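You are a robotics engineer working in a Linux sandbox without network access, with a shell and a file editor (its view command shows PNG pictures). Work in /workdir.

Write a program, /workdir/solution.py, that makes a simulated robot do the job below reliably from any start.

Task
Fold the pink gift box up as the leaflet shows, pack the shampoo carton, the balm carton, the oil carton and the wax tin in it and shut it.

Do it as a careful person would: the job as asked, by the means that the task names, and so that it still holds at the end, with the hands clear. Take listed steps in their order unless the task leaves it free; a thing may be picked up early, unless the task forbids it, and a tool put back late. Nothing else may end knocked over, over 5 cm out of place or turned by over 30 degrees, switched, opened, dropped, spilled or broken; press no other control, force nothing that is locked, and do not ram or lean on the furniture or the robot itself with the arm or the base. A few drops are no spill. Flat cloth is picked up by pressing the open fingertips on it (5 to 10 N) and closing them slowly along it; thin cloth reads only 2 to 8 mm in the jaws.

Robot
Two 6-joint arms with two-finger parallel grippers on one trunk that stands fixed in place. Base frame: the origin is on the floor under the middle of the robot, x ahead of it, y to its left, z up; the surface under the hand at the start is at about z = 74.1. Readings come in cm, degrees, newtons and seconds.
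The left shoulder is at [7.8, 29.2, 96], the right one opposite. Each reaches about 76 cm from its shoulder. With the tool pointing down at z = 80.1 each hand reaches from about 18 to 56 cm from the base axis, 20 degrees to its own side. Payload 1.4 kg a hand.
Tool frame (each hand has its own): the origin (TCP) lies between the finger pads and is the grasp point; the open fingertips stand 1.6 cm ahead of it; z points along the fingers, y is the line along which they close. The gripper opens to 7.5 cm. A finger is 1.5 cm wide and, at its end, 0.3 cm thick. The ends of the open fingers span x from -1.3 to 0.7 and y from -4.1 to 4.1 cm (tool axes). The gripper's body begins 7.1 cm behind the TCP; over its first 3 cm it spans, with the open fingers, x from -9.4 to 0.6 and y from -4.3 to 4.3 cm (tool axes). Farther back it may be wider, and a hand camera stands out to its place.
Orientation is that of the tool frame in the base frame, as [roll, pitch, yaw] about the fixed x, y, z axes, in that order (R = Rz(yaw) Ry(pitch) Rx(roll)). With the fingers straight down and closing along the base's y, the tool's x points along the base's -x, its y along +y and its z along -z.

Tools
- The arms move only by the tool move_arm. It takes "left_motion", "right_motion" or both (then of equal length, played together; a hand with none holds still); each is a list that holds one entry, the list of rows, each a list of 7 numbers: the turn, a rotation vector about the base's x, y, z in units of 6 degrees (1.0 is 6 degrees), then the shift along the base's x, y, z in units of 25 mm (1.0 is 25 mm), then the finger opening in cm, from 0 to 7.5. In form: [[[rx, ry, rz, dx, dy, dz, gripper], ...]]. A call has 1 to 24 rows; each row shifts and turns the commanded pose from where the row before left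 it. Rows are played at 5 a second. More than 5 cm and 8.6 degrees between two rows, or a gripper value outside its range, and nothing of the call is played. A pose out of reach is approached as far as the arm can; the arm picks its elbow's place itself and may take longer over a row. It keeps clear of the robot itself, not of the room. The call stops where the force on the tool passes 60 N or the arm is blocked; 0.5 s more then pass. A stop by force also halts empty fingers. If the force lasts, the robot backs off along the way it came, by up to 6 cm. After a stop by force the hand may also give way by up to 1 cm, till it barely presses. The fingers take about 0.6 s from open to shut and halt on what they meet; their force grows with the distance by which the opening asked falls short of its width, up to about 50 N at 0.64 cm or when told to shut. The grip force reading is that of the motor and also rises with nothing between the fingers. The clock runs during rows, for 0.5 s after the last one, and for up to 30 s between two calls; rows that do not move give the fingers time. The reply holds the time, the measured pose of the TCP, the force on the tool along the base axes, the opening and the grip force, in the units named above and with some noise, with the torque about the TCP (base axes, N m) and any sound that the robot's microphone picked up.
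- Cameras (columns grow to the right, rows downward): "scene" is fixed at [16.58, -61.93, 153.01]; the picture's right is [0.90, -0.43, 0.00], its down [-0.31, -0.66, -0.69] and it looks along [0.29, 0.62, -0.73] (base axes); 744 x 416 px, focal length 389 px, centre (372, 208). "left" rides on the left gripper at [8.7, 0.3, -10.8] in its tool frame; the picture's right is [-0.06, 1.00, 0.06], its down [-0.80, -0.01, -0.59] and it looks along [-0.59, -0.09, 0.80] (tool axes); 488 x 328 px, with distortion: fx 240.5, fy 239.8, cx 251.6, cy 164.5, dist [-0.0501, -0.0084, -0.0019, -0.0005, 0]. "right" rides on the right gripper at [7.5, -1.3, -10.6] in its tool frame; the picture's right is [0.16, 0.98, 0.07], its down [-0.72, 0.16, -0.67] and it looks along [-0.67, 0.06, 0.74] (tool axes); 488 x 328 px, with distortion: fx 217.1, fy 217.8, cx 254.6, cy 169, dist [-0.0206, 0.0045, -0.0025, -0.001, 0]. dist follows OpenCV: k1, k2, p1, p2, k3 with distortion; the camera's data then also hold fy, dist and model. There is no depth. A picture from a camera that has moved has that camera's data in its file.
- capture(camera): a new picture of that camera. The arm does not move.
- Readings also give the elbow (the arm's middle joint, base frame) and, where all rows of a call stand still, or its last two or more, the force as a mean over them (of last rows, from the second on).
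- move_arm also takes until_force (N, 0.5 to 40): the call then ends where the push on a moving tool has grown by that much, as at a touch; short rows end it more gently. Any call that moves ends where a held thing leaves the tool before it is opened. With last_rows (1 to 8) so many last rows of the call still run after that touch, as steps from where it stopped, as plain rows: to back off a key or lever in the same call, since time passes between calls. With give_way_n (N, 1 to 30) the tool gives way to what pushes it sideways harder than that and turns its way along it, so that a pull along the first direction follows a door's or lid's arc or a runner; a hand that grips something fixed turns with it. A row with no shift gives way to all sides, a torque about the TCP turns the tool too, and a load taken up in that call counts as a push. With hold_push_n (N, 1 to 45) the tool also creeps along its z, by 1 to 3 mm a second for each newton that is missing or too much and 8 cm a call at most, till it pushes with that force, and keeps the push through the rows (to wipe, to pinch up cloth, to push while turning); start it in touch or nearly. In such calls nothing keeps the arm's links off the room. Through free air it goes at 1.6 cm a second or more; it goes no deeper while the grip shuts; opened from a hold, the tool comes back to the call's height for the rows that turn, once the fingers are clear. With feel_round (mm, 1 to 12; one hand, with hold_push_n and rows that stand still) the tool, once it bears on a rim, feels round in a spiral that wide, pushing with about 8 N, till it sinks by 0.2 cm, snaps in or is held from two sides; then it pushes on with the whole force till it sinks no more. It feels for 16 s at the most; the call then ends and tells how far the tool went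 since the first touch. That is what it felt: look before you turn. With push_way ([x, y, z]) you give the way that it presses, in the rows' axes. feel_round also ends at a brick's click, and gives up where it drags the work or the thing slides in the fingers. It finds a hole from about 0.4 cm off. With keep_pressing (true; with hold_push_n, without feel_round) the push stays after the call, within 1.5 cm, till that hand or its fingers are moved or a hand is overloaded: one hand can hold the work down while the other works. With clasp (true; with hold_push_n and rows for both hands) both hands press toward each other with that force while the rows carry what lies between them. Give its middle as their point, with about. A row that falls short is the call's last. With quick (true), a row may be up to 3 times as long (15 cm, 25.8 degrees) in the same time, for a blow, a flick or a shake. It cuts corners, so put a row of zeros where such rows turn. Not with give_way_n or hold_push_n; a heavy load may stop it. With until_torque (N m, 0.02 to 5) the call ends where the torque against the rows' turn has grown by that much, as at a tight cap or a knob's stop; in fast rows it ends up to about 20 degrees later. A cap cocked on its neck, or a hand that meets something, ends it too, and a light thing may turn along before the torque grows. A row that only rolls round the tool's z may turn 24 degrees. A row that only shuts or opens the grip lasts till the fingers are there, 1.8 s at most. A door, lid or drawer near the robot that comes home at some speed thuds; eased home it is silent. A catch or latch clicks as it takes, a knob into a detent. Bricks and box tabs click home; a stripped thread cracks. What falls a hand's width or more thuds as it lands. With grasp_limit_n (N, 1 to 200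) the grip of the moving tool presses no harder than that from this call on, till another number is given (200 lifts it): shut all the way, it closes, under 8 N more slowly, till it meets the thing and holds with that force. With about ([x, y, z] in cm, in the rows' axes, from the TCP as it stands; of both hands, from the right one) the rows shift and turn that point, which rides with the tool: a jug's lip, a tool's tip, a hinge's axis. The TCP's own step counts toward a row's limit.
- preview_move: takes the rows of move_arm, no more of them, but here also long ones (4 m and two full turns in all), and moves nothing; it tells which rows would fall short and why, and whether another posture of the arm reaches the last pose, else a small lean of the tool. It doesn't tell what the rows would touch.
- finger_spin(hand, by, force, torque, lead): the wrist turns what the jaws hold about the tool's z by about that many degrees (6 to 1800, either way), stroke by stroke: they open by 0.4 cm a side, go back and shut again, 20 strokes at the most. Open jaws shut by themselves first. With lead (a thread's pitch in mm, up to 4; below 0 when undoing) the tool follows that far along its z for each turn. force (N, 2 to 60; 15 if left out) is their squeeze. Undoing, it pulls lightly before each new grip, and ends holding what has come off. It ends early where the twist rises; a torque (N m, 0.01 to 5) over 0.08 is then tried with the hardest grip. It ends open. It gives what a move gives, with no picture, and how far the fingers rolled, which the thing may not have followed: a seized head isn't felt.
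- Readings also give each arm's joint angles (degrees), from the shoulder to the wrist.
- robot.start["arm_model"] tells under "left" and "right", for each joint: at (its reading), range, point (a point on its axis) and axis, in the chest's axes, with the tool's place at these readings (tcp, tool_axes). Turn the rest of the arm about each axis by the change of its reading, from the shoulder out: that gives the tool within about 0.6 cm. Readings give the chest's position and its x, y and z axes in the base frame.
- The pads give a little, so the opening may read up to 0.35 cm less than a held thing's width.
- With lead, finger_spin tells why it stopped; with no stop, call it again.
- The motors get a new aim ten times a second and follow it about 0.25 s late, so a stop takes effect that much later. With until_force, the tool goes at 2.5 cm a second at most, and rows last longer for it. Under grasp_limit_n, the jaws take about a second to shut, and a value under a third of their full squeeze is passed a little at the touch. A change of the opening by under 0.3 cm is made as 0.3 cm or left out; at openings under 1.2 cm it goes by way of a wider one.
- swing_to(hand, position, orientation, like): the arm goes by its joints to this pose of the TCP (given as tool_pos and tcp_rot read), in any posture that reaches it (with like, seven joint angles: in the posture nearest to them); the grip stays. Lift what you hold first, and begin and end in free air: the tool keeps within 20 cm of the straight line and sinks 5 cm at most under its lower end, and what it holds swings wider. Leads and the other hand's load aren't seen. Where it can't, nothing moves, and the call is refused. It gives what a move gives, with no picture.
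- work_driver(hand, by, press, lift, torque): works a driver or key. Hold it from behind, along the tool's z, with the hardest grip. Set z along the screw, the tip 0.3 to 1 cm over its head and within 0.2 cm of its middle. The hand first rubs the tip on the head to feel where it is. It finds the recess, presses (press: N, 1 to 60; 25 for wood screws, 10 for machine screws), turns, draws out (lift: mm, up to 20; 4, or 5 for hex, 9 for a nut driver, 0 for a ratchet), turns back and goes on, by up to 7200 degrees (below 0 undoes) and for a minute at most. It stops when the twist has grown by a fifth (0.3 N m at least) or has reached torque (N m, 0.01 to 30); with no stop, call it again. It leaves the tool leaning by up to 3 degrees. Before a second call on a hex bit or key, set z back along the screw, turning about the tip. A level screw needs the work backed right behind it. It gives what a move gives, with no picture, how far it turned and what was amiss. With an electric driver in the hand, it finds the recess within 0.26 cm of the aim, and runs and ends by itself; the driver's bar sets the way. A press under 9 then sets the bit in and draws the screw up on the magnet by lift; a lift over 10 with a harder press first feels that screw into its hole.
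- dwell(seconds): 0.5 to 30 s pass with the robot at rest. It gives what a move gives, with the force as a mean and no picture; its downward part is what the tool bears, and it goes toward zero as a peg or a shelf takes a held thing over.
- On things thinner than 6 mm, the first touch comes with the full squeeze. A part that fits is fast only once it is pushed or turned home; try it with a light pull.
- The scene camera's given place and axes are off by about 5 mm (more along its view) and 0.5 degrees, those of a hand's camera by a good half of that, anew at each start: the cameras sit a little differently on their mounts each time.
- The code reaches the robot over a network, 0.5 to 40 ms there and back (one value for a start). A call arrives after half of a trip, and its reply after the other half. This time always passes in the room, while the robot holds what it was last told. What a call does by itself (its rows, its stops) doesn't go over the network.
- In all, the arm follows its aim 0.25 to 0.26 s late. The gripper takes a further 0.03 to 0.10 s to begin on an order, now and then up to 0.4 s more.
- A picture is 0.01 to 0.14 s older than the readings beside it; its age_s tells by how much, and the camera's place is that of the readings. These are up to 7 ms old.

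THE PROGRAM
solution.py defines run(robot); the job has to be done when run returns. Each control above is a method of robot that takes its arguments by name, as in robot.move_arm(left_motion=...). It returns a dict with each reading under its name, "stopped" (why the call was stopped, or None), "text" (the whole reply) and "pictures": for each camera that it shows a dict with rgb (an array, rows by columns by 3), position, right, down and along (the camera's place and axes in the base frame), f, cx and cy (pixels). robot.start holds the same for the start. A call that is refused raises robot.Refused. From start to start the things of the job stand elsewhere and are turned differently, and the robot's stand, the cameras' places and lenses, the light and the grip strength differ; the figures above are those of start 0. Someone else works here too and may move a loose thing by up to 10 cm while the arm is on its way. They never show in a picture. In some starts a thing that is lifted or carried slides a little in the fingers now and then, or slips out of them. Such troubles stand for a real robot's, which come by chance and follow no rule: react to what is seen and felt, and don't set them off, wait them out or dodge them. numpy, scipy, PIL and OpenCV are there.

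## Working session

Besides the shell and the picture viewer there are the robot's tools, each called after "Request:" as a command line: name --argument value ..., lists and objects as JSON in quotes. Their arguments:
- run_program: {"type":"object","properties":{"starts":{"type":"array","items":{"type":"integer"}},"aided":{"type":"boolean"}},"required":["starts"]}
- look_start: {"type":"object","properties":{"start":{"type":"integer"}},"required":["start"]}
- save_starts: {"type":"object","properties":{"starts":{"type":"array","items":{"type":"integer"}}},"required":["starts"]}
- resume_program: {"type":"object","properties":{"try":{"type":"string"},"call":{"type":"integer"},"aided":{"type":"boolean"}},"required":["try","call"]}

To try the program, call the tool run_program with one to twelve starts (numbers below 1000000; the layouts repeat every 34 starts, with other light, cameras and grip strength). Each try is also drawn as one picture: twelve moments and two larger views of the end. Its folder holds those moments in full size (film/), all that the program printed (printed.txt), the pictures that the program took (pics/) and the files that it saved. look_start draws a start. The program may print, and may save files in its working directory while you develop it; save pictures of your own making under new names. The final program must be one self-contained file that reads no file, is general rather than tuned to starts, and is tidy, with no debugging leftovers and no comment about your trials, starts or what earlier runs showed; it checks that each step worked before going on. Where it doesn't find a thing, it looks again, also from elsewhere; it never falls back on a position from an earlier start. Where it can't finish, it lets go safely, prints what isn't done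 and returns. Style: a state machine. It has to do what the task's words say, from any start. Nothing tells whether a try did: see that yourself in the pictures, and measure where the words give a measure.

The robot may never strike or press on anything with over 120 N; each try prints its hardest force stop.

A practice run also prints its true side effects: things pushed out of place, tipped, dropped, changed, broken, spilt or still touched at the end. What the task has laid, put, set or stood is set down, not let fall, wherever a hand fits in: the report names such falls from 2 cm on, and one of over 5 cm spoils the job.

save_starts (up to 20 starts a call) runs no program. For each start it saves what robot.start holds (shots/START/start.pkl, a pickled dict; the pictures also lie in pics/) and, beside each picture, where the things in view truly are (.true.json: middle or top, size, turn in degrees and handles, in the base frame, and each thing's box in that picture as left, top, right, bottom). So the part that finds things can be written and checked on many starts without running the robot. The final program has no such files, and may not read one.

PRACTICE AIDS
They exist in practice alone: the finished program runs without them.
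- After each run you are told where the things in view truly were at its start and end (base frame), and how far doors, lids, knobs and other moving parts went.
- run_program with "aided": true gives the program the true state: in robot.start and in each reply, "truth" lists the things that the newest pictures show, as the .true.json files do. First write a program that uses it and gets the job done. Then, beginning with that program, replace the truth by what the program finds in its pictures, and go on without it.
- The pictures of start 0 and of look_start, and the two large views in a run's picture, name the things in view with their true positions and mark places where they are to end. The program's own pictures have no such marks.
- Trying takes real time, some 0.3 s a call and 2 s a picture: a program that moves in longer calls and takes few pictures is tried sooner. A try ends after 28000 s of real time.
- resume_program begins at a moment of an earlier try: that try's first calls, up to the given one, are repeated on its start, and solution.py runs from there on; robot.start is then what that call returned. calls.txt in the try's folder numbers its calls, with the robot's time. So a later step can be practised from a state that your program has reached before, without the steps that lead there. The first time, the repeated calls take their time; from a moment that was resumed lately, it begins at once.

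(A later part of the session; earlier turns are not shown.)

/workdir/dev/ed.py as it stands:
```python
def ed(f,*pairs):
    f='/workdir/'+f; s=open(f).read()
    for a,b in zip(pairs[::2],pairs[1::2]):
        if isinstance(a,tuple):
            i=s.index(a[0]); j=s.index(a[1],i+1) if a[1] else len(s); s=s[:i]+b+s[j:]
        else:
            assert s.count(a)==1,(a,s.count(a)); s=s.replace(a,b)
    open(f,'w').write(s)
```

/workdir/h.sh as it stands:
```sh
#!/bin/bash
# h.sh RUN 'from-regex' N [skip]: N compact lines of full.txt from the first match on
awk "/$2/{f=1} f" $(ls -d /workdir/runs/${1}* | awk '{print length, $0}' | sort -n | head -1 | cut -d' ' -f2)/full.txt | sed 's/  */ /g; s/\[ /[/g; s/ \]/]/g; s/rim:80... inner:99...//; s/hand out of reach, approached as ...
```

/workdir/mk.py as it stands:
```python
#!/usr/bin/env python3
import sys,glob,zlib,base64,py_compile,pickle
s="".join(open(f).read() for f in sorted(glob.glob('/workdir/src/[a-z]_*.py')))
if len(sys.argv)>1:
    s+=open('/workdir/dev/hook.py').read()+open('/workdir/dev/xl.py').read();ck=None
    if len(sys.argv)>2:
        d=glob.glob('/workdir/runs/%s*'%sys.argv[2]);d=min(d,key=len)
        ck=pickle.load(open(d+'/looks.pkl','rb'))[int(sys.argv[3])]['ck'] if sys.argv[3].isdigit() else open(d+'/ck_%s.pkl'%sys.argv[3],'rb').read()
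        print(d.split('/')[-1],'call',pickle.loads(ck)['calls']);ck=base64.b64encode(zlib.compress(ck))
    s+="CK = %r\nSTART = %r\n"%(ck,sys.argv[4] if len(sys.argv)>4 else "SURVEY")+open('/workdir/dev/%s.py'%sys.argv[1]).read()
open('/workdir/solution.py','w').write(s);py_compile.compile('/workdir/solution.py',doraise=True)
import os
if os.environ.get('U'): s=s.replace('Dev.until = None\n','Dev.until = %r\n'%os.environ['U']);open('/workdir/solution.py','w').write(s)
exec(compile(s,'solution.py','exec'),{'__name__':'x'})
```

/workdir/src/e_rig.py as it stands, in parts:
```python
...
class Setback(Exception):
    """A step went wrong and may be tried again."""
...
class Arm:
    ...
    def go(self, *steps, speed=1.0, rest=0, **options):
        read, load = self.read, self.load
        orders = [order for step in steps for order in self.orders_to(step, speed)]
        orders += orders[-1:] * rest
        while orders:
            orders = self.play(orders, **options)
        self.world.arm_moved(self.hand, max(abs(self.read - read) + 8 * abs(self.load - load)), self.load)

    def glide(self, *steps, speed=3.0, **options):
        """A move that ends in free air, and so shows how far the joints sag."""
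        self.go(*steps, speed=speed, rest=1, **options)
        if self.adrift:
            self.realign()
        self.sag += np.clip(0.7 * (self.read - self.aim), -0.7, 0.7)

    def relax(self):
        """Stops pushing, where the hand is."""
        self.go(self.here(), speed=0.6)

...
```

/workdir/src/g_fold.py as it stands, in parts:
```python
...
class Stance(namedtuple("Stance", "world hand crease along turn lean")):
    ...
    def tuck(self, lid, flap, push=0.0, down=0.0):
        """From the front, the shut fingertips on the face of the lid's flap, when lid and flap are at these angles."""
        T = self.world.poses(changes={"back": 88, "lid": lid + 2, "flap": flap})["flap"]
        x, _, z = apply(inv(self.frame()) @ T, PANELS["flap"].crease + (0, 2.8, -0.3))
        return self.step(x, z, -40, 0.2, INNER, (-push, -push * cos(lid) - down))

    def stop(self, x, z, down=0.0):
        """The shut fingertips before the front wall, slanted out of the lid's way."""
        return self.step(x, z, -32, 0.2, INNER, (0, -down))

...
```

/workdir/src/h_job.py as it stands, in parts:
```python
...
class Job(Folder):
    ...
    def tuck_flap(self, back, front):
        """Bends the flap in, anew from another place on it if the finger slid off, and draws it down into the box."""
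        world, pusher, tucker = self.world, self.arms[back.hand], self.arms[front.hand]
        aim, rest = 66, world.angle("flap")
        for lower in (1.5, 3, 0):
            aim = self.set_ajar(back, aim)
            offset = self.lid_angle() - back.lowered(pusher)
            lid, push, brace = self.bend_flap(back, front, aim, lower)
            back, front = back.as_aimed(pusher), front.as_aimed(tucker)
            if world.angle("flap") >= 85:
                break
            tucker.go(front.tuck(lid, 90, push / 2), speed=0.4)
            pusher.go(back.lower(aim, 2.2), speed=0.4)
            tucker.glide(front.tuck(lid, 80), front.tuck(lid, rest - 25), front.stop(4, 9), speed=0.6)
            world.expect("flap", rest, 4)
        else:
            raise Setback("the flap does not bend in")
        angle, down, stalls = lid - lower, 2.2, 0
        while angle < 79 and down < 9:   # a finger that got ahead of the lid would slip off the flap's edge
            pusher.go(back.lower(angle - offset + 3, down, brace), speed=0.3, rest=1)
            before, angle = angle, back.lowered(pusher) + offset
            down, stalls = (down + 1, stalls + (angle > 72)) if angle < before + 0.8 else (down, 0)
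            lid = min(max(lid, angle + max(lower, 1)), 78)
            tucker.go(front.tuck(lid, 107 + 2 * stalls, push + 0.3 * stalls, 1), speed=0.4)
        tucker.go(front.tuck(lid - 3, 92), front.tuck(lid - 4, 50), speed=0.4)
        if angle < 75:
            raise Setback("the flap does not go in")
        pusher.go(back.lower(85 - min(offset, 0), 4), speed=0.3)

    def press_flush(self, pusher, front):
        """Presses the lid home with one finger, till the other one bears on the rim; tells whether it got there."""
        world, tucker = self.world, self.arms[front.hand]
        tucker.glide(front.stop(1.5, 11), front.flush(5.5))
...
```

```bash
cd /workdir && ./h.sh 133 '==' 150 | cut -c1-90
```

```text
== pack
 l [-16.7 12.1 20.6] m [-0.2 0.1 0.2] F [-1 1 0] g0.5/0 
 r [-7. -18.6 20.5] m [0. -0.1 0.1] F [0 0 1] g0.5/0 
 l [-6.8 18.8 15.3] m [0.2 0.1 -0.1] F [1 0 0] g0.5/0 
 r [2.4 -11.9 15.3] m [-0.1 -0.1 -0.1] F [0 1 0] g0.5/0 
 look#0 c1591 0.00 [0. 0. -0.3 -0.3] be-:93/90 be+:84/84
 l [-17.8 32.6 17.5] m [-0.2 -0. 0.1] F [-1 0 -1] g0.5/0 
 r [6. -4.7 7.4] m [0.2 0.1 -0.1] F [1 2 0] g3.9/0 
 look#1 c1595 rs 0.81 [0. 0. -0.3 -0.3] 
 r [5.4 -3.8 3.2] m [-0.2 -0.1 0.] F [0 0 -1] g3.9/0 
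 r [5.4 -3.9 3.] m [-0.2 -0.1 -0.2] F [0 -1 0] g3.9/0 
 r [5.6 -3.8 2.8] m [0. -0. -0.4] F [2 2 0] g3.9/0 
 r [5.6 -3.5 1.6] m [0.1 0.2 0.3] F [0 0 0] g3.9/0 
 r [5.6 -3.5 1.4] m [0.1 0.2 0.1] F [0 0 0] g2.5/11 back=2
 r [5.6 -3.6 1.7] m [0.1 0.1 -0.1] F [1 2 1] g2.5/11 
 r [5.8 -1.3 2.1] m [0.3 0.2 0.3] F [1 1 1] g2.5/11 
 r [5.1 -1.9 1.8] m [-0.4 -0.4 0.1] F [-1 0 1] g2.5/11 
 r [5.8 -1.2 1.8] m [0.2 0.3 0.] F [0 2 0] g2.5/10 
 r [5.6 -1.3 1.4] m [0.1 0.3 0.1] F [0 1 -2] g2.5/11 
 r [5.6 -1.9 1.4] m [-0. 0.1 0.] F [-2 -3 0] g2.5/11 
 r [5.6 -1.7 1.5] m [0. 0.2 0.1] F [0 -1 0] g3.4/0 
 r [5.7 -1.6 3.9] m [0.1 0.2 0.2] F [0 0 -1] g3.4/0 
 r [5.6 -1.6 4.2] m [0.1 0.2 0.5] F [1 0 1] g1.5/0 
 r [5.6 -1.6 4.2] m [0.1 0.3 0.5] F [0 -1 0] g3.4/0 
 r [5.7 -1.3 8.] m [0.1 0.3 0.4] F [-4 -4 0] g3.4/0 
 look#2 c1613 rs 0.83 [0. -0. -0.3 -0.3] 
 l [-16.5 11.9 20.4] m [-0. -0.2 -0.] F [0 -1 1] g0.5/0 
 r [-7. -18.5 20.3] m [0. -0.1 -0.1] F [-1 -2 0] g0.7/0 
 l [-7. 18.8 15.3] m [-0. 0.1 -0.1] F [0 1 1] g0.5/0 
 r [2.5 -11.9 15.3] m [0.1 -0.1 -0.1] F [3 2 0] g0.7/0 
 look#3 c1623 0.00 [0. -0. -0.3 -0.4] be-:94/90 be+:84/84
CK pack c1623 t=2101 be-=90 s-=89 w-=96 back=2 fe-=90 inner=96 front=89 rim=83 flap=57 s+=
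 cpu 16
== shut
 l [0.1 33.4 7.5] m [0.1 -0.1 -0.] F [0 0 0] g0.1/0 
 r [-0.8 -12.4 8.] m [0.1 -0. -0.1] F [0 0 0] g0.3/0 
 look#4 c1628 lrs 0.88 [0. -0. -0.3 -0.4] 
 r [0.4 -9.5 1.1] m [0.4 0.2 0.1] F [0 0 0] g0.3/0 
 r [0.1 -9.6 1.] m [0.1 0.1 0.] F [0 0 0] g0.3/0 
 r [-0.1 -9.6 1.] m [-0.1 0. -0.] F [0 0 0] g0.3/0 
 r [-0.2 -9.2 0.4] m [-0.2 -0.4 0.2] F [-1 4 -11] g0.3/0 
 raise_lid left back 0 -90 35 lid 28.2
 l [0. 33.1 7.5] m [0. 0.1 -0.1] F [-1 0 0] g0.1/0 
 look#5 c1636 lrs 0.88 [0. -0. -0.3 -0.4] 
 l [-0.1 33. 1.] m [-0.1 -0. 0.2] F [1 1 0] g0.1/0 
 l [0. 32.8 0.7] m [0. -0.2 -0.1] F [-1 -1 -1] g0.1/0 
 l [-0.1 32.9 0.7] m [-0.1 -0.1 -0.1] F [0 -1 0] g0.1/0 
 l [-0.1 32.8 0.5] m [-0.2 -0.1 0.2] F [1 0 -2] g0.1/0 
 l [1. 21.1 14.8] m [1. 1.2 1.4] F [-1 -5 -3] g0.1/1 lid=8 box=38.6,-0.9,-18,t0
 l [-0.2 14.3 2.8] m [-0.2 -0.1 -0.3] F [0 0 -1] g0.1/0 back=23 lid=25 box=39.2,-1.2,-22,t
 l [0.2 6.5 7.4] m [0.2 -0.4 0.5] F [0 -1 -2] g0.1/0 back=89 lid=30 be+=90
 look#6 c1647 lrs 0.82 [0.1 -0. -0.3 -0.4] back:86/89 lid:34/30
 l [0.3 14.1 8.6] m [0.3 0.1 0.1] F [0 1 1] g0.1/0 back=46 lid=22
 l [0.1 5.6 10.2] m [0.1 -0.1 0.2] F [0 -1 0] g0.1/0 back=89 lid=32
 l [0.1 3.3 7.4] m [0.1 0.2 0.1] F [1 0 -2] g6.3/1 lid=65
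 r [-1.3 -9.2 0.6] m [-0.3 -0.2 0.] F [-2 -2 3] g0.3/0 
 r [-0.2 -12.3 9.1] m [-0.2 -0.1 0.1] F [-1 -1 1] g0.3/0 
 look#7 c1655 lrs 0.75 [0. -0.2 -0.3 -0.7] w-:103/96 back:86/90 lid:69/65
 bend_flap left back 0 -90 35 right front 0 90 -12 66 1.5
 r [-0.1 -8.4 11.5] m [-0.1 -0.1 -0.1] F [0 1 0] g0.3/0 
 r [0.1 -8.1 11.8] m [0.1 0.2 0.2] F [-1 0 -1] g0.3/0 
 r [-0. -8.3 11.8] m [-0. 0. 0.2] F [0 -1 -1] g0.3/0 
 look#8 c1659 r 0.77 [0.1 -0.1 -0.3 -0.5] 
 r [-0.4 -8.6 9.8] m [-0.4 -0.1 -0.3] F [0 0 0] g0.3/0 
 r [-0.3 -8.6 9.8] m [-0.3 -0.1 -0.3] F [1 0 1] g0.3/0 
 r [-0.2 -8.6 9.8] m [-0.2 -0.1 -0.3] F [-1 0 0] g0.3/0 
 r [0. -7.9 9.2] m [0. 0. 0.3] F [0 1 -1] g0.3/0 lid=69 flap=68
 l [0.2 3.2 7.4] m [0.2 0.1 0.1] F [1 -1 0] g6.3/0 
 r [0. -7.5 8.7] m [0. 0. 0.3] F [2 2 -1] g0.3/0 back=86 lid=74 flap=76
 l [0.3 3.3 7.3] m [0.3 0.2 0.] F [-1 -3 -2] g6.3/0 
 r [0.2 -6.9 8.4] m [0.2 0.1 0.3] F [2 5 -2] g0.3/0 flap=91
 l [0.3 3.4 7.3] m [0.3 0.2 0.] F [1 -3 -1] g6.3/1 
 r [0.3 -6.5 8.1] m [0.3 0. 0.3] F [1 4 -1] g0.3/0 flap=105
 l [0.3 3.4 7.3] m [0.3 0.3 -0.] F [1 -2 -1] g6.3/1 
 r [0.3 -6.5 8.1] m [0.3 -0. 0.4] F [1 4 -2] g0.3/0 
 l [0.3 3.4 7.3] m [0.3 0.3 -0.] F [1 -3 -1] g6.3/1 
 look#9 c1675 lrs 0.85 [0.1 -0. -0.3 -0.1] w-:104/96 flap:106/105
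 r [0.4 -6.5 8.1] m [0.3 0. 0.4] F [0 5 -2] g0.3/0 
 l [0.2 3.5 7.2] m [0.3 0.4 -0.1] F [-2 -1 0] g6.3/1 
 r [0.4 -6.5 8.1] m [0.3 0. 0.4] F [1 5 -2] g0.3/0 
 l [0.2 3.5 7.2] m [0.3 0.4 -0.1] F [0 -2 0] g6.3/0 
 look#10 c1682 lrs 0.87 [0.1 -0. -0.3 -0.] w-:105/96 flap:103/104
 l [0.1 3.5 7.2] m [0.2 0.3 -0.2] F [0 -1 -2] g6.3/0 flap=102
 r [0.6 -6.4 7.3] m [0.4 0. -0.1] F [-2 2 0] g0.3/0 flap=106
 l [0.1 3.4 7.2] m [0.2 0.3 -0.] F [1 -3 -2] g6.3/0 
 r [0.6 -6.5 7.3] m [0.4 0. -0.1] F [1 3 -1] g0.3/0 
 l [0.1 3.4 7.2] m [0.2 0.3 -0.] F [0 -3 -2] g6.3/0 
 r [0.6 -6.5 7.3] m [0.4 0. -0.1] F [1 3 0] g0.3/0 
 l [0.1 3.4 7.2] m [0.2 0.3 0.] F [0 -3 -4] g6.3/0 
 r [0.6 -6.5 7.2] m [0.4 0. -0.1] F [0 4 0] g0.3/0 
 l [0.1 3.3 7.2] m [0.2 0.3 0.] F [0 -3 -4] g6.3/0 
 r [0.6 -6.5 7.2] m [0.4 0. -0.1] F [1 4 0] g0.3/0 
 l [0.1 3.3 7.2] m [0.2 0.2 0.] F [0 -3 -4] g6.3/0 
 r [0.6 -6.5 7.] m [0.4 0. -0.2] F [-3 2 0] g0.3/0 
 l [0.1 3.2 7.1] m [0.2 0.2 -0.1] F [-1 -4 -4] g6.3/1 lid=76 flap=108
 r [0.6 -6.6 6.5] m [0.4 0. -0.2] F [-1 3 0] g0.3/0 
 l [0. 3.2 6.8] m [0.1 0.2 -0.2] F [0 -3 -6] g6.3/0 lid=78
 r [0.6 -6.6 6.] m [0.4 0. -0.1] F [0 3 -1] g0.3/0 lid=80
 l [-0.2 3.1 6.4] m [-0.1 0.2 -0.4] F [-1 -3 -4] g6.3/0 lid=82 flap=105
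 r [0.5 -6.7 5.] m [0.3 -0. -0.2] F [-1 4 -1] g0.2/0 box=39.3,-0.9,-22,t0
 l [-0.4 3.1 6.1] m [-0.3 0.3 -0.3] F [2 -3 -6] g6.0/1 lid=85 flap=108
 r [0.6 -6.7 5.] m [0.4 -0.1 -0.2] F [0 3 -1] g0.1/0 
 r [0.7 -8.8 7.9] m [0.5 0.1 0.2] F [-1 0 1] g0.2/0 flap=91
 l [-0.7 2.8 5.] m [-0.6 0.2 -0.5] F [1 0 -2] g6.0/0 back=89 lid=93 flap=87
 r [0.3 -7.7 10.9] m [0.2 0.1 0.4] F [3 2 0] g1.8/0 
 look#11 c1708 lrs 0.81 [0.2 -0.1 -0.3 0.2] w-:105/96 lid:93/93
 r [0.2 -7.6 7.1] m [0.1 0.1 0.2] F [0 -1 -1] g1.8/0 be-=92
 r [0.1 -7.8 6.8] m [-0. -0. -0.1] F [0 0 -1] g1.8/0 
 r [0.5 -7.8 5.3] m [0.3 -0. 0.3] F [0 -1 -13] g1.8/0 
 l [-0.5 5.8 4.3] m [0. 0. 0.1] F [1 -1 1] g6.0/0 be-=90 flap=85
 l [-0.5 5.9 9.6] m [0. 0.1 0.3] F [-1 -1 1] g7.5/0 
 r [-0.5 -6.8 5.6] m [0. 0.1 0.] F [-1 -2 0] g1.8/0 
 r [-0.3 -6.6 7.7] m [0.2 0.1 0.1] F [0 0 1] g1.8/0 
 look#12 c1718 lrs 0.84 [0.2 -0.1 -0.3 0.] w-:105/96 back:84/88 lid:95/94
CK shut c1718 t=2214 be-=90 s-=90 w-=96 back=88 fe-=90 lid=94 inner=96 front=89 rim=83 fla
 cpu 21
== clear_up
 l [-21.2 31.7 17.7] m [-0.1 0.2 0.3] F [0 -1 0] g7.5/0 
 r [5.9 -35.5 17.4] m [0.1 -0.2 0.] F [-1 -1 0] g1.8/0 
 look#13 c1723 lrs 0.78 [0.1 -0.1 -0.3 0.] w-:105/96 back:87/88 lid:87/94
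CK clear_up c1723 t=2230 be-=90 s-=90 w-=96 back=88 fe-=90 lid=94 inner=96 front=89 rim=83
 cpu 6
END call 1723 t=2230 be-=90 s-=90 w-=96 back=88 fe-=90 lid=94 inner=96 front=89 rim=83 fla
```

```bash
cd /workdir && cat > /tmp/e.py <<'EOF'
exec(open('dev/ed.py').read())
ed('src/h_job.py',
'''        while angle < 79 and down < 9:   # a''','''        while angle < 79 and down < 13:   # a''',
'''(down + 1, stalls + (angle > 72))''','''(down + 1.4, stalls + (angle > 72))''',
'''        tucker.go(front.tuck(lid - 3, 92), front.tuck(lid - 4, 50), speed=0.4)
        if angle < 75:
            raise Setback("the flap does not go in")
''','''        if angle < 75:
            pusher.relax()
        tucker.go(front.tuck(lid - 3, 92), front.tuck(lid - 4, 50), speed=0.4)
        if angle < 75:
            tucker.glide(front.stop(4, 9), speed=0.6)
            raise Setback("the flap does not go in")
''')
EOF
python3 /tmp/e.py; ./mk.py x1; cp -r src dev/old/src_134
```

```text
(no output)
```

Request:
run_program --starts '[49,50,51,52,53,54,55,56,57,58,59,60]' --aided true

```text
start 49: the program ran to its end; ended at 1512 s after 1070 calls; force stops 0; side effects: none; picture: runs/134_start49/film.png
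truly, at the start (base frame, cm): pink gift box middle [43.2, 0.6, 73.3], turned 1.0 degrees; shampoo carton middle [47.1, 37.3, 74.3], turned 18.0 degrees; pink gift box inside top [43.2, 0.7, 73.5], turned 1.0 degrees; balm carton middle [61.7, -30.0, 74.3], turned 77.0 degrees; oil carton middle [29.0, -41.9, 74.3], turned 81.0 degrees; wax tin middle [27.2, 32.5, 74.3], turned -140.0 degrees; pink gift box left lid wing middle [32.3, 21.2, 73.3], turned to 0.0 degrees (shut 90.0, open 0.0); pink gift box left back ear middle [31.5, 10.8, 73.3], turned to 0.0 degrees (shut 90.0, open 0.0); pink gift box lid middle [42.9, 21.1, 73.3], turned to 0.0 degrees (shut 90.0, open 0.0); pink gift box back wall middle [43.0, 11.1, 73.3], turned to -0.0 degrees (shut 90.0, open 0.0); pink gift box lid flap middle [42.7, 30.6, 73.3], turned to 0.0 degrees (shut 90.0, open 0.0); pink gift box left side middle [31.7, 0.4, 73.3], turned to 0.0 degrees (shut 90.0, open 0.0); pink gift box right lid wing middle [53.4, 21.6, 73.3], turned to 0.0 degrees (shut 90.0, open 0.0); pink gift box right back ear middle [54.5, 11.2, 73.3], turned to 0.0 degrees (shut 90.0, open 0.0); pink gift box right side middle [54.7, 0.8, 73.3], turned to 0.0 degrees (shut 90.0, open 0.0); pink gift box left front ear middle [31.9, -10.4, 73.3], turned to -0.0 degrees (shut 90.0, open 0.0)
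truly, at the end (base frame, cm): pink gift box middle [40.0, -0.4, 73.3], turned -1.0 degrees; pink gift box wall top middle [39.8, -8.3, 78.1], turned to 77.7 degrees (shut 90.0, open 0.0); pink gift box front wall middle [39.8, -8.6, 75.7], turned to 89.5 degrees (shut 90.0, open 0.0); pink gift box left back ear middle [33.6, 7.6, 75.7], turned to 89.5 degrees (shut 90.0, open 0.0); pink gift box inner wall middle [39.8, -7.9, 75.9], turned to 101.2 degrees (shut 90.0, open 0.0); pink gift box lid flap middle [39.8, -7.5, 76.0], turned to 88.3 degrees (shut 90.0, open 0.0); pink gift box back wall middle [40.2, 7.8, 75.7], turned to 88.8 degrees (shut 90.0, open 0.0); pink gift box left side middle [30.8, -0.2, 75.7], turned to 89.2 degrees (shut 90.0, open 0.0); pink gift box lid middle [40.0, 0.2, 78.0], turned to 91.6 degrees (shut 90.0, open 0.0); pink gift box right side middle [49.2, -0.6, 75.7], turned to 89.2 degrees (shut 90.0, open 0.0)
truly, parts that move: pink gift box left lid wing turns from 90 (shut) to 0 (open) degrees: 0 at the start, 0 to 172 on the way, 97.8 at the end; pink gift box left back ear turns from 90 (shut) to 0 (open) degrees: 0 at the start, -41 to 172 on the way, 89.5 at the end; pink gift box lid turns from 90 (shut) to 0 (open) degrees: 0 at the start, -0.1 to 91.6 on the way, 91.6 at the end; pink gift box back wall turns from 90 (shut) to 0 (open) degrees: -0 at the start, -0.1 to 90.6 on the way, 88.8 at the end; pink gift box lid flap turns from 90 (shut) to 0 (open) degrees: 0 at the start, 0 to 115.8 on the way, 88.3 at the end; pink gift box left side turns from 90 (shut) to 0 (open) degrees: 0 at the start, 0 to 152.2 on the way, 89.2 at the end; pink gift box right lid wing turns from 90 (shut) to 0 (open) degrees: 0 at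 the start, 0 to 172 on the way, 96.5 at the end; pink gift box right back ear turns from 90 (shut) to 0 (open) degrees: 0 at the start, -32.5 to 172 on the way, 91.2 at the end

start 50: the program ran to its end; ended at 2107 s after 1462 calls; force stops 0; side effects: none; picture: runs/134_start50/film.png
truly, at the start (base frame, cm): pink gift box middle [52.4, -5.9, 74.6], turned 18.0 degrees; shampoo carton middle [46.8, -35.2, 75.6], turned 17.0 degrees; pink gift box inside top [52.4, -5.8, 74.7], turned 18.0 degrees; balm carton middle [53.8, -45.6, 75.6], turned -113.0 degrees; oil carton middle [38.8, 28.0, 75.5], turned -119.0 degrees; wax tin middle [40.5, 41.3, 75.5], turned 147.0 degrees; pink gift box left lid wing middle [36.1, 10.8, 74.6], turned to 0.0 degrees (shut 90.0, open 0.0); pink gift box left front ear middle [44.7, -19.6, 74.6], turned to -0.0 degrees (shut 90.0, open 0.0); pink gift box left side middle [41.5, -9.4, 74.6], turned to 0.0 degrees (shut 90.0, open 0.0); pink gift box left back ear middle [38.3, 0.6, 74.6], turned to 0.0 degrees (shut 90.0, open 0.0); pink gift box lid middle [46.2, 13.6, 74.6], turned to 0.0 degrees (shut 90.0, open 0.0); pink gift box lid flap middle [43.3, 22.7, 74.6], turned to 0.0 degrees (shut 90.0, open 0.0); pink gift box front wall middle [55.6, -16.0, 74.6], turned to -0.0 degrees (shut 90.0, open 0.0); pink gift box back wall middle [49.3, 4.1, 74.6], turned to -0.0 degrees (shut 90.0, open 0.0); pink gift box wall top middle [56.4, -18.5, 74.6], turned to -0.0 degrees (shut 90.0, open 0.0); pink gift box inner wall middle [57.2, -21.0, 74.6], turned to 0.0 degrees (shut 90.0, open 0.0)
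truly, at the end (base frame, cm): pink gift box wall top middle [49.9, -15.8, 79.4], turned to 79.7 degrees (shut 90.0, open 0.0); pink gift box front wall middle [50.0, -16.1, 77.0], turned to 89.5 degrees (shut 90.0, open 0.0); pink gift box inner wall middle [49.9, -15.4, 77.1], turned to 99.3 degrees (shut 90.0, open 0.0); pink gift box left side middle [39.9, -9.0, 77.0], turned to 89.8 degrees (shut 90.0, open 0.0); pink gift box left lid wing middle [40.5, -8.5, 77.2], turned to 96.9 degrees (shut 90.0, open 0.0); pink gift box lid middle [48.9, -7.3, 79.0], turned to 95.0 degrees (shut 90.0, open 0.0); pink gift box right side middle [58.1, -6.9, 77.0], turned to 89.7 degrees (shut 90.0, open 0.0); pink gift box back wall middle [48.1, 0.2, 77.0], turned to 87.5 degrees (shut 90.0, open 0.0)
truly, parts that move: pink gift box left lid wing turns from 90 (shut) to 0 (open) degrees: 0 at the start, 0 to 172 on the way, 96.9 at the end; pink gift box left front ear turns from 90 (shut) to 0 (open) degrees: -0 at the start, -27.9 to 172 on the way, 89.6 at the end; pink gift box left side turns from 90 (shut) to 0 (open) degrees: 0 at the start, 0 to 146.3 on the way, 89.8 at the end; pink gift box left back ear turns from 90 (shut) to 0 (open) degrees: 0 at the start, -27.9 to 172 on the way, 89.4 at the end; pink gift box lid turns from 90 (shut) to 0 (open) degrees: 0 at the start, -0.2 to 95 on the way, 95 at the end; pink gift box lid flap turns from 90 (shut) to 0 (open) degrees: 0 at the start, 0 to 110.9 on the way, 84.7 at the end; pink gift box front wall turns from 90 (shut) to 0 (open) degrees: -0 at the start, -0.2 to 90.9 on the way, 89.5 at the end; pink gift box back wall turns from 90 (shut) to 0 (open) degrees: -0 at the start, -0.9 to 90.6 on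 the way, 87.5 at the end

start 51: the program ran to its end; ended at 1360 s after 968 calls; force stops 0; side effects: none; picture: runs/134_start51/film.png
truly, at the start (base frame, cm): pink gift box middle [39.1, 1.4, 73.6], turned 8.0 degrees; shampoo carton middle [46.1, 48.1, 74.6], turned 1.0 degrees; pink gift box inside top [39.1, 1.5, 73.7], turned 8.0 degrees; balm carton middle [37.9, 40.3, 74.5], turned -78.0 degrees; oil carton middle [35.0, -29.3, 74.5], turned 173.0 degrees; wax tin middle [29.1, -37.9, 74.5], turned -119.0 degrees; pink gift box left front ear middle [29.1, -10.8, 73.6], turned to -0.0 degrees (shut 90.0, open 0.0); pink gift box wall top middle [40.8, -11.7, 73.6], turned to -0.0 degrees (shut 90.0, open 0.0); pink gift box front wall middle [40.5, -9.1, 73.6], turned to -0.0 degrees (shut 90.0, open 0.0); pink gift box inner wall middle [41.2, -14.3, 73.6], turned to 0.0 degrees (shut 90.0, open 0.0); pink gift box left side middle [27.7, -0.1, 73.6], turned to 0.0 degrees (shut 90.0, open 0.0); pink gift box left lid wing middle [25.9, 20.6, 73.6], turned to 0.0 degrees (shut 90.0, open 0.0); pink gift box left back ear middle [26.3, 10.2, 73.6], turned to 0.0 degrees (shut 90.0, open 0.0); pink gift box lid middle [36.4, 21.7, 73.6], turned to 0.0 degrees (shut 90.0, open 0.0); pink gift box back wall middle [37.7, 11.8, 73.6], turned to -0.0 degrees (shut 90.0, open 0.0); pink gift box right front ear middle [51.9, -7.7, 73.6], turned to -0.0 degrees (shut 90.0, open 0.0)
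truly, at the end (base frame, cm): pink gift box wall top middle [38.2, -8.4, 78.3], turned to 79.3 degrees (shut 90.0, open 0.0); pink gift box front wall middle [38.1, -8.7, 75.9], turned to 89.5 degrees (shut 90.0, open 0.0); pink gift box inner wall middle [38.2, -8.0, 76.1], turned to 99.7 degrees (shut 90.0, open 0.0); pink gift box left back ear middle [32.0, 7.4, 76.0], turned to 89.4 degrees (shut 90.0, open 0.0); pink gift box lid flap middle [38.2, -7.6, 76.3], turned to 86.8 degrees (shut 90.0, open 0.0); pink gift box back wall middle [38.6, 7.7, 75.9], turned to 87.3 degrees (shut 90.0, open 0.0); pink gift box lid middle [38.4, 0.1, 78.3], turned to 92.8 degrees (shut 90.0, open 0.0); pink gift box left side middle [29.2, -0.3, 75.9], turned to 89.2 degrees (shut 90.0, open 0.0); pink gift box left lid wing middle [29.8, 0.1, 76.5], turned to 94.0 degrees (shut 90.0, open 0.0); pink gift box right side middle [47.5, -0.8, 75.9], turned to 89.2 degrees (shut 90.0, open 0.0)
truly, parts that move: pink gift box left front ear turns from 90 (shut) to 0 (open) degrees: -0 at the start, -29.5 to 172 on the way, 89.6 at the end; pink gift box wall top turns from 90 (shut) to 0 (open) degrees: -0 at the start, -0.2 to 98.2 on the way, 79.3 at the end; pink gift box front wall turns from 90 (shut) to 0 (open) degrees: -0 at the start, -0.1 to 90.9 on the way, 89.5 at the end; pink gift box inner wall turns from 90 (shut) to 0 (open) degrees: 0 at the start, 0 to 108.5 on the way, 99.7 at the end; pink gift box left side turns from 90 (shut) to 0 (open) degrees: 0 at the start, 0 to 149.3 on the way, 89.2 at the end; pink gift box left lid wing turns from 90 (shut) to 0 (open) degrees: 0 at the start, 0 to 172 on the way, 94 at the end; pink gift box left back ear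 turns from 90 (shut) to 0 (open) degrees: 0 at the start, -29.8 to 172 on the way, 89.4 at the end; pink gift box lid turns from 90 (shut) to 0 (open) degrees: 0 at the start, -0.2 to 92.8 on the way, 92.8 at the end

start 52: the program ran to its end; ended at 1610 s after 1151 calls; force stops 0; side effects: none; picture: runs/134_start52/film.png
truly, at the start (base frame, cm): pink gift box middle [45.5, -14.4, 73.9], turned 0.0 degrees; shampoo carton middle [32.2, -38.4, 74.9], turned -31.0 degrees; pink gift box inside top [45.5, -14.2, 74.1], turned 0.0 degrees; balm carton middle [54.6, 23.9, 74.9], turned -175.0 degrees; oil carton middle [33.2, -50.2, 74.9], turned 12.0 degrees; wax tin middle [26.7, 26.8, 74.9], turned 161.0 degrees; pink gift box left lid wing middle [35.1, 6.5, 73.9], turned to 0.0 degrees (shut 90.0, open 0.0); pink gift box left back ear middle [34.1, -3.9, 73.9], turned to 0.0 degrees (shut 90.0, open 0.0); pink gift box lid middle [45.6, 6.1, 73.9], turned to 0.0 degrees (shut 90.0, open 0.0); pink gift box lid flap middle [45.7, 15.7, 73.9], turned to 0.0 degrees (shut 90.0, open 0.0); pink gift box left front ear middle [34.0, -25.1, 73.9], turned to -0.0 degrees (shut 90.0, open 0.0); pink gift box back wall middle [45.6, -3.9, 73.9], turned to -0.0 degrees (shut 90.0, open 0.0); pink gift box left side middle [34.0, -14.3, 73.9], turned to 0.0 degrees (shut 90.0, open 0.0); pink gift box front wall middle [45.5, -24.9, 73.9], turned to -0.0 degrees (shut 90.0, open 0.0); pink gift box wall top middle [45.5, -27.6, 73.9], turned to -0.0 degrees (shut 90.0, open 0.0); pink gift box inner wall middle [45.4, -30.3, 73.9], turned to 0.0 degrees (shut 90.0, open 0.0)
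truly, at the end (base frame, cm): pink gift box inside top [38.7, -16.6, 74.1], turned 0.0 degrees; pink gift box wall top middle [38.8, -24.6, 78.7], turned to 79.5 degrees (shut 90.0, open 0.0); pink gift box front wall middle [38.8, -25.0, 76.3], turned to 89.5 degrees (shut 90.0, open 0.0); pink gift box inner wall middle [38.8, -24.3, 76.4], turned to 99.5 degrees (shut 90.0, open 0.0); pink gift box lid flap middle [38.8, -23.8, 76.1], turned to 84.9 degrees (shut 90.0, open 0.0); pink gift box left side middle [29.6, -16.9, 76.3], turned to 89.7 degrees (shut 90.0, open 0.0); pink gift box lid middle [38.7, -16.1, 78.3], turned to 94.8 degrees (shut 90.0, open 0.0); pink gift box left lid wing middle [30.0, -16.4, 76.5], turned to 89.5 degrees (shut 90.0, open 0.0); pink gift box right side middle [47.9, -16.7, 76.3], turned to 89.6 degrees (shut 90.0, open 0.0); pink gift box back wall middle [38.7, -8.5, 76.3], turned to 87.5 degrees (shut 90.0, open 0.0); dryer nozzle middle [2.7, 56.4, 77.6], turned -1.0 degrees
truly, parts that move: pink gift box left lid wing turns from 90 (shut) to 0 (open) degrees: 0 at the start, 0 to 158 on the way, 89.5 at the end; pink gift box left back ear turns from 90 (shut) to 0 (open) degrees: 0 at the start, -35.4 to 172 on the way, 90.3 at the end; pink gift box lid turns from 90 (shut) to 0 (open) degrees: 0 at the start, -0.1 to 94.8 on the way, 94.8 at the end; pink gift box lid flap turns from 90 (shut) to 0 (open) degrees: 0 at the start, 0 to 112.2 on the way, 84.9 at the end; pink gift box left front ear turns from 90 (shut) to 0 (open) degrees: -0 at the start, -34.9 to 172 on the way, 89.6 at the end; pink gift box back wall turns from 90 (shut) to 0 (open) degrees: -0 at the start, -0.6 to 90.6 on the way, 87.5 at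 the end; pink gift box left side turns from 90 (shut) to 0 (open) degrees: 0 at the start, 0 to 150.5 on the way, 89.7 at the end; pink gift box front wall turns from 90 (shut) to 0 (open) degrees: -0 at the start, -0.1 to 90.9 on the way, 89.5 at the end

start 53: the program ran to its end; ended at 1980 s after 1433 calls; force stops 0; side effects: none; picture: runs/134_start53/film.png
truly, at the start (base frame, cm): pink gift box middle [43.0, 1.0, 74.4], turned -37.0 degrees; shampoo carton middle [45.0, -36.3, 75.4], turned 166.0 degrees; pink gift box inside top [43.1, 1.1, 74.6], turned -37.0 degrees; balm carton middle [32.2, -47.1, 75.4], turned -175.0 degrees; oil carton middle [36.0, 44.5, 75.5], turned -77.0 degrees; wax tin middle [39.8, 29.9, 75.3], turned 157.0 degrees; pink gift box inner wall middle [33.4, -11.6, 74.4], turned to 0.0 degrees (shut 90.0, open 0.0); pink gift box wall top middle [35.0, -9.5, 74.4], turned to -0.0 degrees (shut 90.0, open 0.0); pink gift box front wall middle [36.6, -7.4, 74.4], turned to -0.0 degrees (shut 90.0, open 0.0); pink gift box left side middle [33.9, 8.0, 74.4], turned to 0.0 degrees (shut 90.0, open 0.0); pink gift box left front ear middle [27.4, -0.6, 74.4], turned to -0.0 degrees (shut 90.0, open 0.0); pink gift box right front ear middle [45.6, -14.6, 74.4], turned to -0.0 degrees (shut 90.0, open 0.0); pink gift box left back ear middle [40.3, 16.3, 74.4], turned to 0.0 degrees (shut 90.0, open 0.0); pink gift box right side middle [52.2, -6.0, 74.4], turned to 0.0 degrees (shut 90.0, open 0.0); pink gift box back wall middle [49.4, 9.3, 74.4], turned to -0.0 degrees (shut 90.0, open 0.0); pink gift box left lid wing middle [47.3, 23.9, 74.4], turned to 0.0 degrees (shut 90.0, open 0.0)
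truly, at the end (base frame, cm): pink gift box wall top middle [43.8, -17.9, 79.2], turned to 80.9 degrees (shut 90.0, open 0.0); pink gift box front wall middle [43.9, -18.2, 76.8], turned to 89.5 degrees (shut 90.0, open 0.0); pink gift box inner wall middle [43.8, -17.5, 76.9], turned to 98.3 degrees (shut 90.0, open 0.0); pink gift box lid flap middle [43.7, -17.1, 76.8], turned to 85.4 degrees (shut 90.0, open 0.0); pink gift box left side middle [33.7, -11.4, 76.8], turned to 89.9 degrees (shut 90.0, open 0.0); pink gift box left lid wing middle [34.2, -10.9, 77.1], turned to 93.6 degrees (shut 90.0, open 0.0); pink gift box lid middle [42.6, -9.4, 78.9], turned to 94.1 degrees (shut 90.0, open 0.0); pink gift box right side middle [51.8, -8.8, 76.8], turned to 89.5 degrees (shut 90.0, open 0.0); pink gift box back wall middle [41.6, -1.9, 76.8], turned to 87.4 degrees (shut 90.0, open 0.0)
truly, parts that move: pink gift box inner wall turns from 90 (shut) to 0 (open) degrees: 0 at the start, 0 to 108.3 on the way, 98.3 at the end; pink gift box wall top turns from 90 (shut) to 0 (open) degrees: -0 at the start, -0.2 to 108.7 on the way, 80.9 at the end; pink gift box front wall turns from 90 (shut) to 0 (open) degrees: -0 at the start, -0.1 to 91 on the way, 89.5 at the end; pink gift box left side turns from 90 (shut) to 0 (open) degrees: 0 at the start, 0 to 149 on the way, 89.9 at the end; pink gift box left front ear turns from 90 (shut) to 0 (open) degrees: -0 at the start, -30.2 to 172 on the way, 89.6 at the end; pink gift box right front ear turns from 90 (shut) to 0 (open) degrees: -0 at the start, -25.8 to 172 on the way, 89.6 at the end; pink gift box left back ear turns from 90 (shut) to 0 (open) degrees: 0 at the start, -30.6 to 172 on the way,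 89.4 at the end; pink gift box right side turns from 90 (shut) to 0 (open) degrees: 0 at the start, 0 to 146.7 on the way, 89.5 at the end

start 54: the program ran to its end; ended at 1624 s after 1122 calls; force stops 0; side effects: none; picture: runs/134_start54/film.png
truly, at the start (base frame, cm): pink gift box middle [44.0, 4.1, 75.0], turned 38.0 degrees; shampoo carton middle [31.6, -28.8, 76.0], turned 10.0 degrees; pink gift box inside top [43.9, 4.2, 75.2], turned 38.0 degrees; balm carton middle [30.2, 51.5, 75.9], turned 159.0 degrees; oil carton middle [45.6, -37.6, 76.0], turned 124.0 degrees; wax tin middle [21.6, 40.0, 76.0], turned 158.0 degrees; pink gift box left side middle [34.9, -2.9, 75.0], turned to 0.0 degrees (shut 90.0, open 0.0); pink gift box left front ear middle [41.4, -11.4, 75.0], turned to -0.0 degrees (shut 90.0, open 0.0); pink gift box left back ear middle [28.5, 5.4, 75.0], turned to 0.0 degrees (shut 90.0, open 0.0); pink gift box lid middle [31.5, 20.4, 75.0], turned to 0.0 degrees (shut 90.0, open 0.0); pink gift box left lid wing middle [23.0, 14.2, 75.0], turned to 0.0 degrees (shut 90.0, open 0.0); pink gift box back wall middle [37.6, 12.4, 75.0], turned to -0.0 degrees (shut 90.0, open 0.0); pink gift box front wall middle [50.4, -4.3, 75.0], turned to -0.0 degrees (shut 90.0, open 0.0); pink gift box lid flap middle [25.7, 27.9, 75.0], turned to 0.0 degrees (shut 90.0, open 0.0); pink gift box wall top middle [52.0, -6.4, 75.0], turned to -0.0 degrees (shut 90.0, open 0.0); pink gift box inner wall middle [53.7, -8.5, 75.0], turned to 0.0 degrees (shut 90.0, open 0.0)
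truly, at the end (base frame, cm): pink gift box left back ear middle [34.2, 16.5, 77.4], turned to 89.5 degrees (shut 90.0, open 0.0); pink gift box back wall middle [40.7, 15.8, 77.4], turned to 87.4 degrees (shut 90.0, open 0.0); pink gift box left lid wing middle [30.7, 9.7, 77.7], turned to 88.6 degrees (shut 90.0, open 0.0); pink gift box left side middle [30.2, 9.3, 77.4], turned to 89.5 degrees (shut 90.0, open 0.0); pink gift box lid middle [39.3, 8.3, 79.5], turned to 94.0 degrees (shut 90.0, open 0.0); pink gift box right side middle [48.2, 6.0, 77.4], turned to 89.5 degrees (shut 90.0, open 0.0); pink gift box wall top middle [37.8, -0.1, 79.8], turned to 86.6 degrees (shut 90.0, open 0.0); pink gift box front wall middle [37.7, -0.4, 77.4], turned to 89.4 degrees (shut 90.0, open 0.0); pink gift box inner wall middle [37.8, 0.3, 77.5], turned to 92.7 degrees (shut 90.0, open 0.0)
truly, parts that move: pink gift box left side turns from 90 (shut) to 0 (open) degrees: 0 at the start, 0 to 149.7 on the way, 89.5 at the end; pink gift box left front ear turns from 90 (shut) to 0 (open) degrees: -0 at the start, -31.2 to 172 on the way, 89.6 at the end; pink gift box left back ear turns from 90 (shut) to 0 (open) degrees: 0 at the start, -31.4 to 172 on the way, 89.5 at the end; pink gift box lid turns from 90 (shut) to 0 (open) degrees: 0 at the start, -0.3 to 94 on the way, 94 at the end; pink gift box left lid wing turns from 90 (shut) to 0 (open) degrees: 0 at the start, 0 to 172 on the way, 88.6 at the end; pink gift box back wall turns from 90 (shut) to 0 (open) degrees: -0 at the start, -0.3 to 90.5 on the way, 87.4 at the end; pink gift box front wall turns from 90 (shut) to 0 (open) degrees: -0 at the start, -0 to 90.8 on the way, 89.4 at the end; pink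 gift box lid flap turns from 90 (shut) to 0 (open) degrees: 0 at the start, 0 to 125.4 on the way, 85.4 at the end

start 55: the program ran to its end; ended at 1457 s after 1015 calls; force stops 0; side effects: none; picture: runs/134_start55/film.png
truly, at the start (base frame, cm): pink gift box middle [47.1, -7.7, 73.4], turned 7.0 degrees; shampoo carton middle [35.5, -35.2, 74.3], turned -52.0 degrees; pink gift box inside top [47.1, -7.5, 73.5], turned 7.0 degrees; balm carton middle [47.7, 45.4, 74.3], turned 103.0 degrees; oil carton middle [50.9, -32.6, 74.4], turned -64.0 degrees; wax tin middle [34.1, 34.2, 74.4], turned 160.0 degrees; pink gift box left lid wing middle [34.1, 11.7, 73.4], turned to 0.0 degrees (shut 90.0, open 0.0); pink gift box left back ear middle [34.4, 1.3, 73.4], turned to 0.0 degrees (shut 90.0, open 0.0); pink gift box lid middle [44.6, 12.7, 73.4], turned to 0.0 degrees (shut 90.0, open 0.0); pink gift box lid flap middle [43.4, 22.2, 73.4], turned to 0.0 degrees (shut 90.0, open 0.0); pink gift box left front ear middle [37.0, -19.8, 73.4], turned to -0.0 degrees (shut 90.0, open 0.0); pink gift box left side middle [35.7, -9.1, 73.4], turned to 0.0 degrees (shut 90.0, open 0.0); pink gift box back wall middle [45.8, 2.8, 73.4], turned to -0.0 degrees (shut 90.0, open 0.0); pink gift box front wall middle [48.4, -18.1, 73.4], turned to -0.0 degrees (shut 90.0, open 0.0); pink gift box wall top middle [48.7, -20.8, 73.4], turned to -0.0 degrees (shut 90.0, open 0.0); pink gift box inner wall middle [49.0, -23.4, 73.4], turned to 0.0 degrees (shut 90.0, open 0.0)
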